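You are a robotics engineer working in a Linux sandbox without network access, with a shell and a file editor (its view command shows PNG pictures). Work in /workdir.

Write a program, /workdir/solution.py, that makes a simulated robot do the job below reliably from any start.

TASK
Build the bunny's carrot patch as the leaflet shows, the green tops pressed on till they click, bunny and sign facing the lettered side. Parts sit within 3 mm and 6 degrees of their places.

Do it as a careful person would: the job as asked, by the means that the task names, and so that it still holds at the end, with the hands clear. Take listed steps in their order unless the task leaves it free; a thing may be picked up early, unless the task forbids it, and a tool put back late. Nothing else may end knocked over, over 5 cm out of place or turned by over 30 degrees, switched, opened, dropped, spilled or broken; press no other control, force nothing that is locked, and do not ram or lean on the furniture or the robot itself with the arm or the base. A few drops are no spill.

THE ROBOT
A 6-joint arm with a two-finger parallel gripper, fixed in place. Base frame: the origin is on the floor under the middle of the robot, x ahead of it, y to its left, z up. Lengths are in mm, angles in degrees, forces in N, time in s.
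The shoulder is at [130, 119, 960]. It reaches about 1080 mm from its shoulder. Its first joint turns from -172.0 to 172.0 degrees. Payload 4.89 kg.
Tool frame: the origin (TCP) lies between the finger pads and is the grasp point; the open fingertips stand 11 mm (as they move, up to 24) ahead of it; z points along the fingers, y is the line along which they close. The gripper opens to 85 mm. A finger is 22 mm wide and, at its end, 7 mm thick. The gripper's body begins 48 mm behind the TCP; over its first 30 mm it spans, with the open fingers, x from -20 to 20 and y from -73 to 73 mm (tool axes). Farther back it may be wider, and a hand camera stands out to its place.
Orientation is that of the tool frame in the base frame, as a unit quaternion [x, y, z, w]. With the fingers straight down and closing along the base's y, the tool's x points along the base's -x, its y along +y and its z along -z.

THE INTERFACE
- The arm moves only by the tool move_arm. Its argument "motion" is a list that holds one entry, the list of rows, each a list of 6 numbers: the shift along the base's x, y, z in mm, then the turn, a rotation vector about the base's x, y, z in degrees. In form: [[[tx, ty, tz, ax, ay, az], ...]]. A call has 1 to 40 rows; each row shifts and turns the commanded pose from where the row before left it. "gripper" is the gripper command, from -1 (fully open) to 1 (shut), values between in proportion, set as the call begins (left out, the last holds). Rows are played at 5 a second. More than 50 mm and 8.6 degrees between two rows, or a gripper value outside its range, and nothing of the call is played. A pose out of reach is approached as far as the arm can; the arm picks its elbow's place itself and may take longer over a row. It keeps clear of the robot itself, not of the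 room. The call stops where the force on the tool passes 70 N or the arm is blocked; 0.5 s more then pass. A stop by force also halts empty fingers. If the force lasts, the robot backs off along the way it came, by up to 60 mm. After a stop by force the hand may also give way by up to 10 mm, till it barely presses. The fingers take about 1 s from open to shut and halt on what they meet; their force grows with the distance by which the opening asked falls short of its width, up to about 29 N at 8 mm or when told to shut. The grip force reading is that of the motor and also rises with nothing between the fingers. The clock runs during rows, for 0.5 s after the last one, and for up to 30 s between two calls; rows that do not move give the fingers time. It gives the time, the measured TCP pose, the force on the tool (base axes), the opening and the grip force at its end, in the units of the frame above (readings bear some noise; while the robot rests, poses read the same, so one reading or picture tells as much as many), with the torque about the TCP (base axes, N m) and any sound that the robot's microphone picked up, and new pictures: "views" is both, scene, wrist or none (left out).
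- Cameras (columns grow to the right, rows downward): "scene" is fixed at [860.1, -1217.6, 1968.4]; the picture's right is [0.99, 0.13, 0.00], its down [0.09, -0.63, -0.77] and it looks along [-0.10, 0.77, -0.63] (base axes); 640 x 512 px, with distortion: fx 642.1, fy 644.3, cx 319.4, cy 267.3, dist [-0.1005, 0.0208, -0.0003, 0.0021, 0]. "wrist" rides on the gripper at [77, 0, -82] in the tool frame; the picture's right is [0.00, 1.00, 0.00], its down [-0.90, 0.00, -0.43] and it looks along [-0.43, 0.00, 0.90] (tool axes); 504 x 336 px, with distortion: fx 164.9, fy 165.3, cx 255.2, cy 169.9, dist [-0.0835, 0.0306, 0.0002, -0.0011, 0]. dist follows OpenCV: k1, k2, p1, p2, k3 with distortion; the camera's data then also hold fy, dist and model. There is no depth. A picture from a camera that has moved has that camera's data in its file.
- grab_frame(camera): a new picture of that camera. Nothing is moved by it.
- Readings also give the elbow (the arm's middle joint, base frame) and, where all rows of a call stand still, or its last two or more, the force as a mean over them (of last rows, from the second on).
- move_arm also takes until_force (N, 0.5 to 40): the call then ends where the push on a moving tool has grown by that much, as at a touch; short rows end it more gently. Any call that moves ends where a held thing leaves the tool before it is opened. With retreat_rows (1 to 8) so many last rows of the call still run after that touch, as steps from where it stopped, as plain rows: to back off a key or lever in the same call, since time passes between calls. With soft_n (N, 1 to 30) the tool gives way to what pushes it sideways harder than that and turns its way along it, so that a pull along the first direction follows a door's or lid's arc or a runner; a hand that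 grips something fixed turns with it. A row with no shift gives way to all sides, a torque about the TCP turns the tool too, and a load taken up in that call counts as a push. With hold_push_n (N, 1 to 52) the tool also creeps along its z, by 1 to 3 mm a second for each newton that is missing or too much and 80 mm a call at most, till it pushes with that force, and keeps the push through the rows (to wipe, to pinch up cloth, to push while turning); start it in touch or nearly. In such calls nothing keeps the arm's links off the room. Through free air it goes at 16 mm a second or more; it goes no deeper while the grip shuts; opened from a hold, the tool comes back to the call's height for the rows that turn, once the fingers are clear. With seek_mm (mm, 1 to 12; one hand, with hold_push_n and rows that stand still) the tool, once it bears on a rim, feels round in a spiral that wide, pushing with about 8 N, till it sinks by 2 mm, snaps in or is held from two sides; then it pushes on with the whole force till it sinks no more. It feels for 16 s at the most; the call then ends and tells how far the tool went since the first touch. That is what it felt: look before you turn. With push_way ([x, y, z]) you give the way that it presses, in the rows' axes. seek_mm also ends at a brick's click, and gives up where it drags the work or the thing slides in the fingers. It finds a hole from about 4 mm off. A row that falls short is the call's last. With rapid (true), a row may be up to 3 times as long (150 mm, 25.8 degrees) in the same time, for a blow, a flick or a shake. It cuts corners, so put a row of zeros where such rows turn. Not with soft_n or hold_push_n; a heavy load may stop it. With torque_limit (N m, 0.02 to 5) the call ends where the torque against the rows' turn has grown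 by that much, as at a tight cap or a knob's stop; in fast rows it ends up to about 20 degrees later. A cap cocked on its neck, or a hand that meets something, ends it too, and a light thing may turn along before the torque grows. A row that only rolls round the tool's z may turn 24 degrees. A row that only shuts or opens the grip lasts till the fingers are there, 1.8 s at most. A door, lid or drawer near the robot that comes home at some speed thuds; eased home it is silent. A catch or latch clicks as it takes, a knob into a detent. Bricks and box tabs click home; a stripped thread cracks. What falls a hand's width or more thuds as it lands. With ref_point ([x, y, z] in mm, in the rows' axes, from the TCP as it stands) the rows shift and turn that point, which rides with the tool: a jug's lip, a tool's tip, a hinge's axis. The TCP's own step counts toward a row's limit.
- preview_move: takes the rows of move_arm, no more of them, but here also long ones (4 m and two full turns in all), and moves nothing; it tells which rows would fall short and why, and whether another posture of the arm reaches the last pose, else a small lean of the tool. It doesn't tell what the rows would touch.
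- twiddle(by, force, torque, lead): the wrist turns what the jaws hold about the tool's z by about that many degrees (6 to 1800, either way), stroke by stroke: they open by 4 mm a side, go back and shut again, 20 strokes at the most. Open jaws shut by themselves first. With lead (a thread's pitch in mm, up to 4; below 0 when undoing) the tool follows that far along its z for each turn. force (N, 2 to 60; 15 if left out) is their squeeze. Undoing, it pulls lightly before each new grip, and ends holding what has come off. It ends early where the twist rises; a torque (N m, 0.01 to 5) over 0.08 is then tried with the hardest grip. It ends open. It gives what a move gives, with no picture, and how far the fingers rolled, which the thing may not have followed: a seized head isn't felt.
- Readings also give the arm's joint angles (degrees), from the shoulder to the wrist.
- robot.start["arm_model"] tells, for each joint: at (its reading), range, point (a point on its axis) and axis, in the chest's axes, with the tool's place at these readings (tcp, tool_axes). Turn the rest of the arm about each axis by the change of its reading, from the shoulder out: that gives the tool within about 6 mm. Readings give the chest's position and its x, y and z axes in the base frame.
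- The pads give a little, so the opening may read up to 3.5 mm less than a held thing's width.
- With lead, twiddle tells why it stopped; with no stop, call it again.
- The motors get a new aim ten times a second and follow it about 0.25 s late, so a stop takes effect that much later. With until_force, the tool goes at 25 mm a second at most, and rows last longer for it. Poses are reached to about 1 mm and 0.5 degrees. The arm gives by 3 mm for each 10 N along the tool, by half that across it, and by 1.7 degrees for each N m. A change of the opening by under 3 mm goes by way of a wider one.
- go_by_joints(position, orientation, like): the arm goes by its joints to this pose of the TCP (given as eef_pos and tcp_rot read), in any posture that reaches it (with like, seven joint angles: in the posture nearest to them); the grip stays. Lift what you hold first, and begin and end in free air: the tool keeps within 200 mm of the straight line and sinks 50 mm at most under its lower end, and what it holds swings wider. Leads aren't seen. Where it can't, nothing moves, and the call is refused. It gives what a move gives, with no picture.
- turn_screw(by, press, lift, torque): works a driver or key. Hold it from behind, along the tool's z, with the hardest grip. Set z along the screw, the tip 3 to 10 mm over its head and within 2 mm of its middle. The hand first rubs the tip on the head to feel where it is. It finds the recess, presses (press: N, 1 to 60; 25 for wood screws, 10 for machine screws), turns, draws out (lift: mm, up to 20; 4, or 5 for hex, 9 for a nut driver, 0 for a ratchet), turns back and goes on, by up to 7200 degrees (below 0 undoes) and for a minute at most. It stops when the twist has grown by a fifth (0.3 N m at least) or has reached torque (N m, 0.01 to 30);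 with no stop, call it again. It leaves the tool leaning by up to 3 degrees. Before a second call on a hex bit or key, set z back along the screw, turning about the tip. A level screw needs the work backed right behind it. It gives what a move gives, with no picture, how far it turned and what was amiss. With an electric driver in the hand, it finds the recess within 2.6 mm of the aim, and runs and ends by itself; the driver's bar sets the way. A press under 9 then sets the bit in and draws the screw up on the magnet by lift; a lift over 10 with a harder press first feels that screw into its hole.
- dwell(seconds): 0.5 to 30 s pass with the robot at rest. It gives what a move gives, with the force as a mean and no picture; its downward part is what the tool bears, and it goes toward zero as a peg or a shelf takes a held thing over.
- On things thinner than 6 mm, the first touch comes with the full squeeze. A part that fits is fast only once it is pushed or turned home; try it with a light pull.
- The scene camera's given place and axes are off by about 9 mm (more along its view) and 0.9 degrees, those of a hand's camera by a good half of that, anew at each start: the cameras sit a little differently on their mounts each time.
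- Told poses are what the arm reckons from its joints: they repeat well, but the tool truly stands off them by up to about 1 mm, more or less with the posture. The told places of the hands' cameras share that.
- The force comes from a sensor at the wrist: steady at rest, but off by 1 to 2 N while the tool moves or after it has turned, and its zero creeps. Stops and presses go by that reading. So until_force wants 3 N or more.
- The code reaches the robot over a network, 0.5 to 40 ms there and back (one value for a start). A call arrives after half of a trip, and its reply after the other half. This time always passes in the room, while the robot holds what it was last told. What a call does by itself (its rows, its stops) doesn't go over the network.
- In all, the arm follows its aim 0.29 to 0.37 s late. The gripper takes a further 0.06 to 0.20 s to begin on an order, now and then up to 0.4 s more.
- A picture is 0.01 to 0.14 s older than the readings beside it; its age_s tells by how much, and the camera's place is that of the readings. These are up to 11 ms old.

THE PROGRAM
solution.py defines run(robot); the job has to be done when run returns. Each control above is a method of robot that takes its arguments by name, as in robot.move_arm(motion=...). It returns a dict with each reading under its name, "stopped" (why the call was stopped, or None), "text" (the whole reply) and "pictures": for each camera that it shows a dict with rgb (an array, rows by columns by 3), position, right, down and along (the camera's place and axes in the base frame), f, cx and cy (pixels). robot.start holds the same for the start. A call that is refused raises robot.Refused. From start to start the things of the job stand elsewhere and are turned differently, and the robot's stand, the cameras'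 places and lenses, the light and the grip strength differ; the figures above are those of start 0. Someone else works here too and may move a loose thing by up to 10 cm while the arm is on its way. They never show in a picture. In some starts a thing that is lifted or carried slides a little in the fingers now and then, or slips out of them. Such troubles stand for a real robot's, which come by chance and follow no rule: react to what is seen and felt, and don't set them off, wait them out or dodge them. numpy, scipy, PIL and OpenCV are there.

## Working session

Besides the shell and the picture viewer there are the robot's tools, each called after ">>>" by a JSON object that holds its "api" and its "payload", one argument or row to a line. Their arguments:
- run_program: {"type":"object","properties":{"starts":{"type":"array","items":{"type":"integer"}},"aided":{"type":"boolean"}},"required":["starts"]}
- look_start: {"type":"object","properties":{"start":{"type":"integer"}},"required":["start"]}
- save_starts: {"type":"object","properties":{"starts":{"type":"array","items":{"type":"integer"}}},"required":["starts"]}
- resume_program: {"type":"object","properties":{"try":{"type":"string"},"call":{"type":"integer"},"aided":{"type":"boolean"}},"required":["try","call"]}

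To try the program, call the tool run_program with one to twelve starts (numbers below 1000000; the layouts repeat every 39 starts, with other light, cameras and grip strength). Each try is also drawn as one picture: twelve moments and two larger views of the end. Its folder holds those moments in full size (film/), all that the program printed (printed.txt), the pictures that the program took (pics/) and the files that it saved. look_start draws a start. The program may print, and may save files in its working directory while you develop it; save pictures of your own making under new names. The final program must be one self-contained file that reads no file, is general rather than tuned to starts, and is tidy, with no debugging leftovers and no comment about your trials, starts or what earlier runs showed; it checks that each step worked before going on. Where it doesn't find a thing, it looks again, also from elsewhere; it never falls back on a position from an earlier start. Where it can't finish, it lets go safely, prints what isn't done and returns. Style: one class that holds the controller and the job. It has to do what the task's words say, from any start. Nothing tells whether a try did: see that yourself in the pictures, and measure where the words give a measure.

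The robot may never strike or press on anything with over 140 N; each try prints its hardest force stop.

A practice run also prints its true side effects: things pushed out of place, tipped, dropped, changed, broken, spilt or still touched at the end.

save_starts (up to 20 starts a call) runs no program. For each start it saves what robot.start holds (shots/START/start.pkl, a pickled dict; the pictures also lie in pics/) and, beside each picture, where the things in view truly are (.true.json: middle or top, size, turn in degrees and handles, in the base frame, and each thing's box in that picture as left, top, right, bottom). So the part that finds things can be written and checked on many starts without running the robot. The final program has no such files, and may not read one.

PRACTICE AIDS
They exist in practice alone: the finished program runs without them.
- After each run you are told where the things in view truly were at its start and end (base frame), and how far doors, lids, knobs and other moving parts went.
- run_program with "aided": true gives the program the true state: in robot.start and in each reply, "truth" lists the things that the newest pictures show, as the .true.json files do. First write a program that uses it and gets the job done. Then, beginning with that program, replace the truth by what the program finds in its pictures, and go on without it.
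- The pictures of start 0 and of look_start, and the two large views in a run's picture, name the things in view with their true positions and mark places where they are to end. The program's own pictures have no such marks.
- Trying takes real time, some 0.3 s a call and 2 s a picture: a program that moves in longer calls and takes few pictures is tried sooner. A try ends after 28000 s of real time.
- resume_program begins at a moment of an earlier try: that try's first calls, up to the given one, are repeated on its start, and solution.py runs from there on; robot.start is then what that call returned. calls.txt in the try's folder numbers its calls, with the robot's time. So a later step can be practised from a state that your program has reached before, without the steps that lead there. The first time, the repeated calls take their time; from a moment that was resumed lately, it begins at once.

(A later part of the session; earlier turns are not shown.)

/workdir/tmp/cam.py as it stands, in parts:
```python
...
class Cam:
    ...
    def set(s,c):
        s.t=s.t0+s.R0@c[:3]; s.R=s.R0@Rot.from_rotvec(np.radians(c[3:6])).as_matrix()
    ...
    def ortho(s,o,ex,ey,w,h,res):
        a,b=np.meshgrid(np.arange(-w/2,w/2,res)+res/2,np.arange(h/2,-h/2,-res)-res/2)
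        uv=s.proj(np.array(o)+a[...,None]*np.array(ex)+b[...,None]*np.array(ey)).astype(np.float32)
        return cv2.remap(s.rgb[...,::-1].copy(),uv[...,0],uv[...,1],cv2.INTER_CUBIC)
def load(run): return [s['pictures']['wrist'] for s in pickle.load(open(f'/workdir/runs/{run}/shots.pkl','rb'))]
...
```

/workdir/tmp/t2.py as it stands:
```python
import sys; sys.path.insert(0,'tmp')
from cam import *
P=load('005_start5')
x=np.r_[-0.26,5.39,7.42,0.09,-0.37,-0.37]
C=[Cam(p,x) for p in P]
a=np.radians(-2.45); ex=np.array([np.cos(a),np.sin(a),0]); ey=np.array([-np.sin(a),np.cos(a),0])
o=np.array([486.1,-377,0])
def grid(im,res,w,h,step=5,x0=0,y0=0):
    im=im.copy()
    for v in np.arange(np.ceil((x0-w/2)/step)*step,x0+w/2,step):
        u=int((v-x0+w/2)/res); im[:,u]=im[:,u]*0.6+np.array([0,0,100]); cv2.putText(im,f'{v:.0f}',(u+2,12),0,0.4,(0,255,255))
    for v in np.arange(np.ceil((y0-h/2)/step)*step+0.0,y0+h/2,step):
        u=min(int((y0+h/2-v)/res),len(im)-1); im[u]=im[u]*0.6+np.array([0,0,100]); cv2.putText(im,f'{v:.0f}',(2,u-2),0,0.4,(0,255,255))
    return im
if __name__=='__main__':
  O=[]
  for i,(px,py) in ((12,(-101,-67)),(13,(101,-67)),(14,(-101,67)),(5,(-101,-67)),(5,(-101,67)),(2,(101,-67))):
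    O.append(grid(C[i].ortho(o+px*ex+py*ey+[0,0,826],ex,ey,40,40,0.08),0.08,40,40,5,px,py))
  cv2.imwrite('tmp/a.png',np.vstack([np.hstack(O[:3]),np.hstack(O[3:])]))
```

>>> {"api": "run_program", "payload": {
  "starts": [18],
  "aided": true
}}

```text
start 18: the program ran to its end; ended at 239 s after 114 calls; force stops 0; side effects: none; picture: runs/006_start18/film.png
truly, at the start (base frame, mm): garden bed middle [505.0, -306.0, 783.0], turned -87.0 degrees; short picket fence middle [392.0, 25.0, 772.0], turned -119.0 degrees; short picket fence middle [435.0, 1.0, 772.0], turned -119.0 degrees; long picket fence middle [479.0, -24.0, 772.0], turned -119.0 degrees; long picket fence middle [523.0, -48.0, 772.0], turned -119.0 degrees; wooden carrot middle [628.0, -191.0, 781.0], turned -61.0 degrees; wooden carrot middle [634.0, -530.0, 781.0], turned -161.0 degrees; wooden carrot middle [563.0, -733.0, 781.0], turned 148.0 degrees; wooden bunny middle [376.0, -367.0, 805.0], turned 67.0 degrees; carrot sign middle [546.0, -526.0, 811.0], turned -91.0 degrees; carrot top middle [406.0, -508.0, 787.0], turned -91.0 degrees; carrot top middle [405.0, -570.0, 787.0], turned -91.0 degrees; carrot top middle [404.0, -632.0, 787.0], turned -91.0 degrees; leaflet middle [785.0, -295.0, 873.0], turned -90.0 degrees; parts holder middle [475.0, -570.0, 756.0], turned -91.0 degrees
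truly, at the end (base frame, mm): garden bed middle [505.0, -306.0, 783.0], turned -87.0 degrees; short picket fence middle [392.0, 24.0, 772.0], turned -119.0 degrees; short picket fence middle [435.0, 1.0, 772.0], turned -119.0 degrees; long picket fence middle [479.0, -24.0, 772.0], turned -119.0 degrees; long picket fence middle [523.0, -48.0, 772.0], turned -119.0 degrees; wooden carrot middle [628.0, -191.0, 781.0], turned -61.0 degrees; wooden carrot middle [634.0, -530.0, 781.0], turned -161.0 degrees; wooden carrot middle [566.0, -732.0, 781.0], turned 154.0 degrees; wooden bunny middle [376.0, -368.0, 805.0], turned 67.0 degrees; carrot sign middle [551.0, -526.0, 811.0], turned -91.0 degrees; carrot top middle [406.0, -508.0, 787.0], turned -91.0 degrees; carrot top middle [405.0, -570.0, 787.0], turned -91.0 degrees; carrot top middle [404.0, -632.0, 787.0], turned -91.0 degrees
yaw': -87.0, 'tilt': 0, 'foot_top_z': [740.0, 826.0]}, {'name': 'short picket fence', 'centre': [392.0, 24.0, 772.0], 'size': [122.0, 6.0, 52.0], 'yaw': -119.0, 'tilt': 0, 'foot_top_z': [746.0, 798.0]}, {'name': 'short picket fence', 'centre': [435.0, 1.0, 772.0], 'size': [122.0, 6.0, 52.0], 'yaw': -119.0, 'tilt': 0, 'foot_top_z': [746.0, 798.0]}, {'name': 'wooden carrot', 'centre': [628.0, -191.0, 781.0], 'size': [27.0, 27.0, 82.0], 'yaw': -61.0, 'tilt': 0, 'foot_top_z': [740.0, 822.0]}, {'name': 'wooden carrot', 'centre': [634.0, -530.0, 781.0], 'size': [27.0, 27.0, 82.0], 'yaw': -161.0, 'tilt': 0, 'foot_top_z': [740.0, 822.0]}, {'name': 'wooden carrot', 'centre': [566.0, -732.0, 781.0], 'size': [27.0, 27.0, 82.0], 'yaw': 154.0, 'tilt': 0, 'foot_top_z': [740.0, 822.0]}, {'name': 'wooden bunny', 'centre': [376.0, -368.0, 805.0], 'size': [46.0, 14.0, 131.0], 'yaw': 67.0, 'tilt': 0,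 'foot_top_z': [740.0, 871.0]}, {'name': 'carrot sign', 'centre': [551.0, -526.0, 811.0], 'size': [58.0, 8.0, 130.0], 'yaw': -91.0, 'tilt': 4, 'foot_top_z': [746.0, 876.0]}, {'name': 'carrot top', 'centre': [406.0, -508.0, 787.0], 'size': [22.0, 23.0, 47.0], 'yaw': -91.0, 'tilt': 0, 'foot_top_z': [764.0, 811.0]}, {'name': 'carrot top', 'centre': [405.0, -570.0, 787.0], 'size': [22.0, 23.0, 47.0], 'yaw': -91.0, 'tilt': 0, 'foot_top_z': [764.0, 811.0]}, {'name': 'carrot top', 'centre': [404.0, -632.0, 787.0], 'size': [22.0, 23.0, 47.0], 'yaw': -91.0, 'tilt': 0, 'foot_top_z': [764.0, 811.0]}, {'name': 'parts holder', 'centre': [475.0, -570.0, 756.0], 'size': [190.0, 210.0, 33.0], 'yaw': -91.0, 'tilt': 0, 'foot_top_z': [740.0, 773.0]}, {'name': 'leaflet', 'centre': [785.0, -295.0, 873.0], 'size': [420.0, 193.0, 265.0], 'yaw': -90.0, 'tilt': 0, 'foot_top_z': [740.0, 1005.0]}, {'name': 'fence holder', 'centre': [457.0, -12.0, 750.0], 'size': [215.0, 190.0, 20.0], 'yaw': -119.0, 'tilt': 0, 'foot_top_z': [740.0, 760.0]}], 'pictures': {}}
clock: 239.2
eef_pos: [306.9, -400.8, 1220.3]
tcp_rot: [0.642, 0.298, 0.299, 0.64]
wrist_force: [0.6, -1.0, -0.2]
wrist_torque: [-0.07, 0.0, 0.08]
width: 85.2
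grip_force: 0.2
joint angles: [-107.9, -11.3, 0.0, 142.0, 220.4, 22.2, 89.8]
elbow: [91.9, 77.0, 1377.0]
out of reach, approached as far as the arm can: row 9 (row 9: the arm would meet the robot's body; short by 12.0 mm and 0.0 degrees)
joints allow a turn about the tool's z of: [80.0, -260.0]
chest position: [-0.0, -0.1, 960.1]
chest axes: [[1.0, 0.0, 0.0], [0.0, 1.0, 0.0], [0.0, 0.0, 1.0]] None
```

```bash
cd /workdir; grep -E "^(grip|shot)|stopped|touch|pre |down " runs/006_start18/printed.txt | cut -c1-260 | grep -v "^shot" | head -50; grep -o "^{'.\{600\}" runs/006_start18/printed.txt | head -2; python3 - <<'E'
import pickle,cv2,numpy as np
S=pickle.load(open('runs/006_start18/shots.pkl','rb'))
print([(i,s['tag']) for i,s in enumerate(S)])
ims=[cv2.rotate(s['pictures']['wrist']['rgb'][...,::-1],cv2.ROTATE_180) for s in S]
for i,im in enumerate(ims): cv2.putText(im,str(i)+' '+S[i]['tag'],(5,25),0,0.6,(0,255,255),2)
a=[ims[i] for i in (5,6,9,11,14,16,17,20,22,25,26,29,30,32,33,35,37,38,39,42)]
cv2.imwrite('tmp/a.png',np.vstack([np.hstack(a[i:i+4]) for i in range(0,20,4)]))
E
```

```text
go long pre [523. -48. 795.] [523.0, -48.3, 795.1] None [0.2, 0.1, -0.6] [-0.02, 0.04, 0.0] 29.6
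grip 0 6.0 42.8 [0.2, 0.5, -0.3] [523.0, -48.3, 795.0]
go  [523. -48. 792.] [523.3, -48.1, 794.8] stopped in row 4: the force on the tool changed by as much as was asked; the commanded pose now lies on the row's line, as far along as the tool got [-0.1, 0.2, 0.1] [-0.04, -0.03, 0.01] 6.0
grip 30 30.0 0.1 [-0.1, 0.6, -0.1] [523.3, -48.1, 794.7]
go short pre [392.  25. 795.] [392.1, 25.1, 795.4] None [-0.4, -0.5, -0.6] [0.06, -0.06, 0.0] 30.0
grip 0 6.0 41.4 [0.2, -0.5, -0.6] [392.1, 25.2, 795.4]
go  [392.  25. 792.] [392.2, 24.7, 795.2] stopped in row 4: the force on the tool changed by as much as was asked; the commanded pose now lies on the row's line, as far along as the tool got [0.3, 0.0, -0.6] [0.0, 0.06, 0.0] 6.0
grip 30 30.0 0.0 [0.6, 0.1, -0.4] [392.3, 24.7, 795.2]
go bunny pre [ 376. -367.  840.] [376.4, -366.3, 840.0] None [0.2, 0.1, 0.3] [-0.03, 0.03, 0.0] 43.2
grip 0 14.4 43.7 [0.7, -0.3, 0.7] [376.4, -366.3, 840.0]
go  [ 376. -367.  836.] [376.3, -367.2, 839.9] stopped in row 5: the force on the tool changed by as much as was asked; the commanded pose now lies on the row's line, as far along as the tool got [-0.4, -0.2, -1.2] [0.01, -0.07, 0.01] 14.4
grip 42 42.0 0.0 [-0.5, -0.3, -1.0] [376.3, -367.2, 839.9]
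grip 85 85.2 0.0 [-0.4, 0.0, -1.4] [375.9, -366.3, 950.4]
go sign pre [ 546. -526.  872.] [545.3, -526.0, 872.4] None [0.9, -0.1, 0.6] [0.01, 0.12, 0.0] 42.8
grip 0 8.0 43.3 [0.5, -0.4, 0.0] [545.3, -525.9, 872.5]
go  [ 546. -526.  868.] [546.1, -526.0, 872.4] stopped in row 8: the force on the tool changed by as much as was asked; the commanded pose now lies on the row's line, as far along as the tool got [-1.0, 0.6, -0.6] [-0.07, -0.16, 0.0] 8.0
grip 42 41.6 0.0 [-1.2, 0.2, -0.6] [546.1, -526.0, 872.4]
go top pre [ 405. -570.  792.] [404.8, -570.0, 792.0] None [-0.5, 0.3, -0.5] [-0.06, -0.07, 0.0] 41.6
grip 0 20.4 42.3 [-0.2, -0.2, 0.1] [404.8, -570.0, 792.0]
go  [ 405. -570.  788.] [404.8, -570.1, 791.4] stopped in row 9: the force on the tool changed by as much as was asked; the commanded pose now lies on the row's line, as far along as the tool got [0.1, -0.3, 0.2] [0.05, 0.01, -0.01] 20.4
grip 42 42.0 0.1 [0.1, -0.1, 0.1] [404.8, -570.1, 791.4]
grip 60 60.0 0.0 [0.2, 0.2, -0.5] [404.8, -569.9, 950.6]
go carrot pre [ 563. -733.  812.] [562.6, -733.0, 811.8] None [-0.6, -0.1, -0.1] [0.01, -0.08, 0.0] 60.0
grip 0 26.4 43.7 [-0.6, -0.4, 0.5] [562.6, -733.0, 812.0]
go  [ 563. -733.  808.] [563.4, -733.3, 811.3] stopped in row 6: the force on the tool changed by as much as was asked; the commanded pose now lies on the row's line, as far along as the tool got [-0.1, -0.4, 0.2] [0.03, 0.0, 0.0] 26.0
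grip 60 60.4 0.0 [-0.6, -0.4, -0.1] [563.4, -733.3, 811.3]
grip 85 85.2 0.0 [-0.4, -3.0, 4.4] [480.1, -399.9, 960.1]
grip 0 0.0 29.4 [-0.3, -2.8, 4.4] [480.1, -399.9, 960.1]
grip 85 85.2 0.0 [0.7, -1.9, 0.4] [480.1, -400.5, 959.5]
{'stopped': None, 'text': 'would fall short: row 1 (row 1: joint 3 at its end (1 is at the shoulder); short by 176.0 mm and 0.0 degrees; no clear posture reaches the last pose from here)', 'would fall short': 'row 1 (row 1: joint 3 at its end (1 is at the shou
grip_force: 0.2
{'stopped': None, 'text': 'would fall short: row 1 (row 1: joint 3 at its end (1 is at the shoulder); short by 176.0 mm and 0.0 degrees; no clear posture reaches the last pose from here)', 'would fall short': 'row 1 (row 1: joint 3 at its end (1 is at the shoulder); short by 176.0 mm and 0.0 degrees; no clear posture reaches the last pose from here)', 'truth': [{'name': 'garden bed', 'centre': [505.0, -306.0, 783.0], 'size': [226.0, 158.0, 86.0], 'yaw': -87.0, 'tilt': 0, 'foot_top_z': [740.0, 826.0]}, {'name': 'short picket fence', 'centre': [392.0, 24.0, 772.0], 'size': [122.0, 6.0, 52.0], 'yaw
[(0, 'bed'), (1, 'bed'), (2, 'bed'), (3, 'bed'), (4, 'bed'), (5, 'short side'), (6, 'short side'), (7, 'long side'), (8, 'long hover'), (9, 'long pre'), (10, 'long held'), (11, 'long up'), (12, 'short pre'), (13, 'short held'), (14, 'short up'), (15, 'bunny front'), (16, 'bunny front'), (17, 'bunny front'), (18, 'bunny back'), (19, 'bunny edge'), (20, 'bunny pre'), (21, 'bunny held'), (22, 'bunny up'), (23, 'bunny down'), (24, 'sign front'), (25, 'sign front'), (26, 'sign edge'), (27, 'sign pre'), (28, 'sign held'), (29, 'sign up'), (30, 'top hover'), (31, 'top above'), (32, 'top pre'), (33, 'top held'), (34, 'top up'), (35, 'top down'), (36, 'carrot hover'), (37, 'carrot pre'), (38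, 'carrot held'), (39, 'carrot up'), (40, 'carrot tilt'), (41, 'carrot down'), (42, ''), (43, 'side'), (44, ''), (45, ''), (46, 'side'), (47, '')]
```

View /workdir/tmp/a.png

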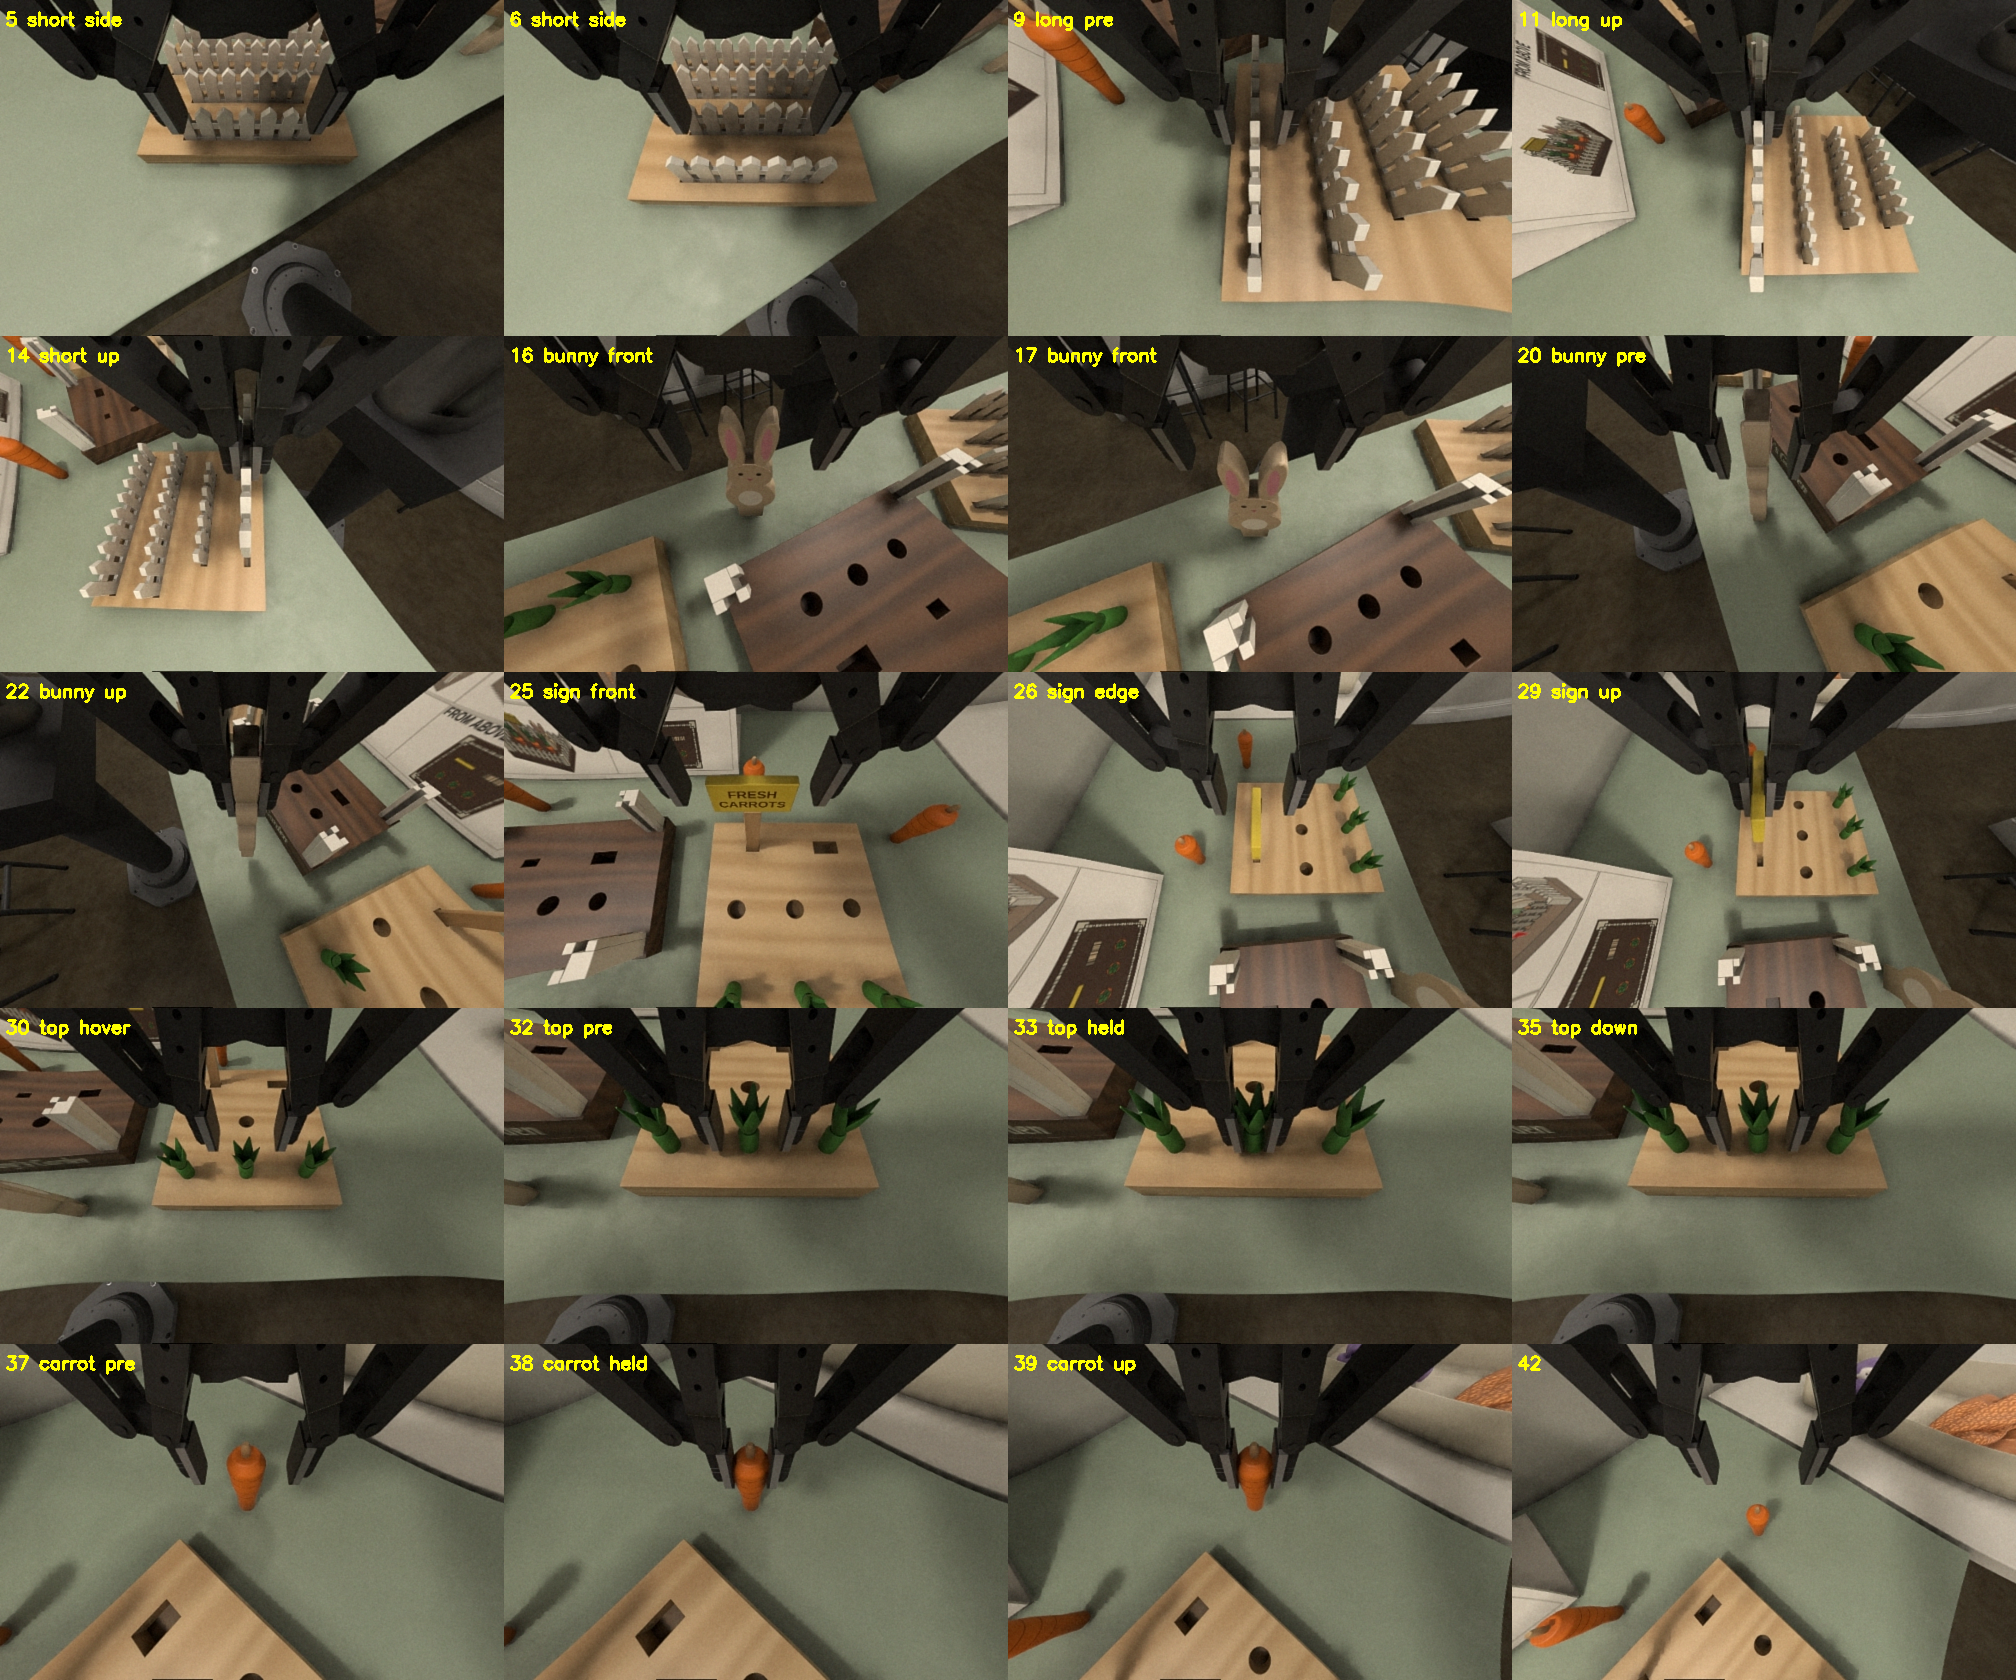

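```bash
cd /workdir
cat > tmp/t3.py <<'E'
import sys; sys.path.insert(0,'tmp')
from cam import *
from scipy.optimize import minimize
P=load('006_start18')
C=[Cam(p) for p in P]
a=np.radians(-87); ex=[np.cos(a),np.sin(a),0]; ey=[-np.sin(a),np.cos(a),0]
def cost(x):
    O=[]
    for c in C[:5]:
        c.set(x[:6]); g=c.ortho([505,-306,772],ex,ey,140,90,1.0).astype(np.float32).mean(2)
        g=np.log(g+5); g=cv2.GaussianBlur(g,(0,0),S)-cv2.GaussianBlur(g,(0,0),12); O.append(g)
    O=np.array(O); return np.mean(np.abs(O-np.mean(O,0)))*100
x=np.zeros(6)
for S in (5,2,0.7,0.7):
    r=minimize(cost,x,method='Powell',options=dict(xtol=1e-2,ftol=1e-5)); x=r.x; print(x.round(2),r.fun)
np.save('tmp/cal6.npy',x)
E
python3 tmp/t3.py; cat > tmp/t4.py <<'E'
import sys; sys.path.insert(0,'tmp')
from cam import *
from t2 import grid
P=load('006_start18'); x=np.load('tmp/cal6.npy')
C=[Cam(p,x) for p in P]
def vert(i,c,yaw,dy,w,h,z0,res,gain=1.6,step=10):
    a=np.radians(yaw); ex=np.array([np.cos(a),np.sin(a),0]); ey=np.array([-np.sin(a),np.cos(a),0])
    im=C[i].ortho(np.r_[c,740+z0]+dy*ey,ex,[0,0,1],w,h,res)
    return grid(np.clip(im*gain,0,255).astype(np.uint8),res,w,h,step,0,z0)
if __name__=='__main__':
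  A=np.hstack([vert(16,[376,-367],67,-7,70,144,68,0.16,2),vert(18,[376,-367],67,7,70,144,68,0.16),vert(25,[546,-526],-91,-4,70,144,72,0.16),vert(37,[563,-733],-140,0,50,144,68,0.16),vert(32,[405,-570],-91,0,44,144,68,0.16,2)])
  B=vert(5,[392,25],-119,-3,140,60,35,0.16); B2=vert(7,[523,-48],-119,3,140,60,35,0.16)
  B=np.hstack([B,B2]); B=np.pad(B,((0,0),(0,A.shape[1]-B.shape[1]),(0,0)))
  cv2.imwrite('tmp/a.png',np.vstack([A,B]))
E
python3 tmp/t4.py
```

```text
[-8.000e-01  6.400e-01  4.583e+01  2.670e+00 -4.000e-02  2.500e-01] 2.647344
[-6.800e-01  6.000e-01  4.582e+01  2.660e+00 -4.000e-02  2.400e-01] 4.374773
[-6.200e-01  6.600e-01  4.586e+01  2.660e+00 -4.000e-02  2.400e-01] 5.53442
[-6.200e-01  6.600e-01  4.586e+01  2.660e+00 -4.000e-02  2.400e-01] 5.5344167
```

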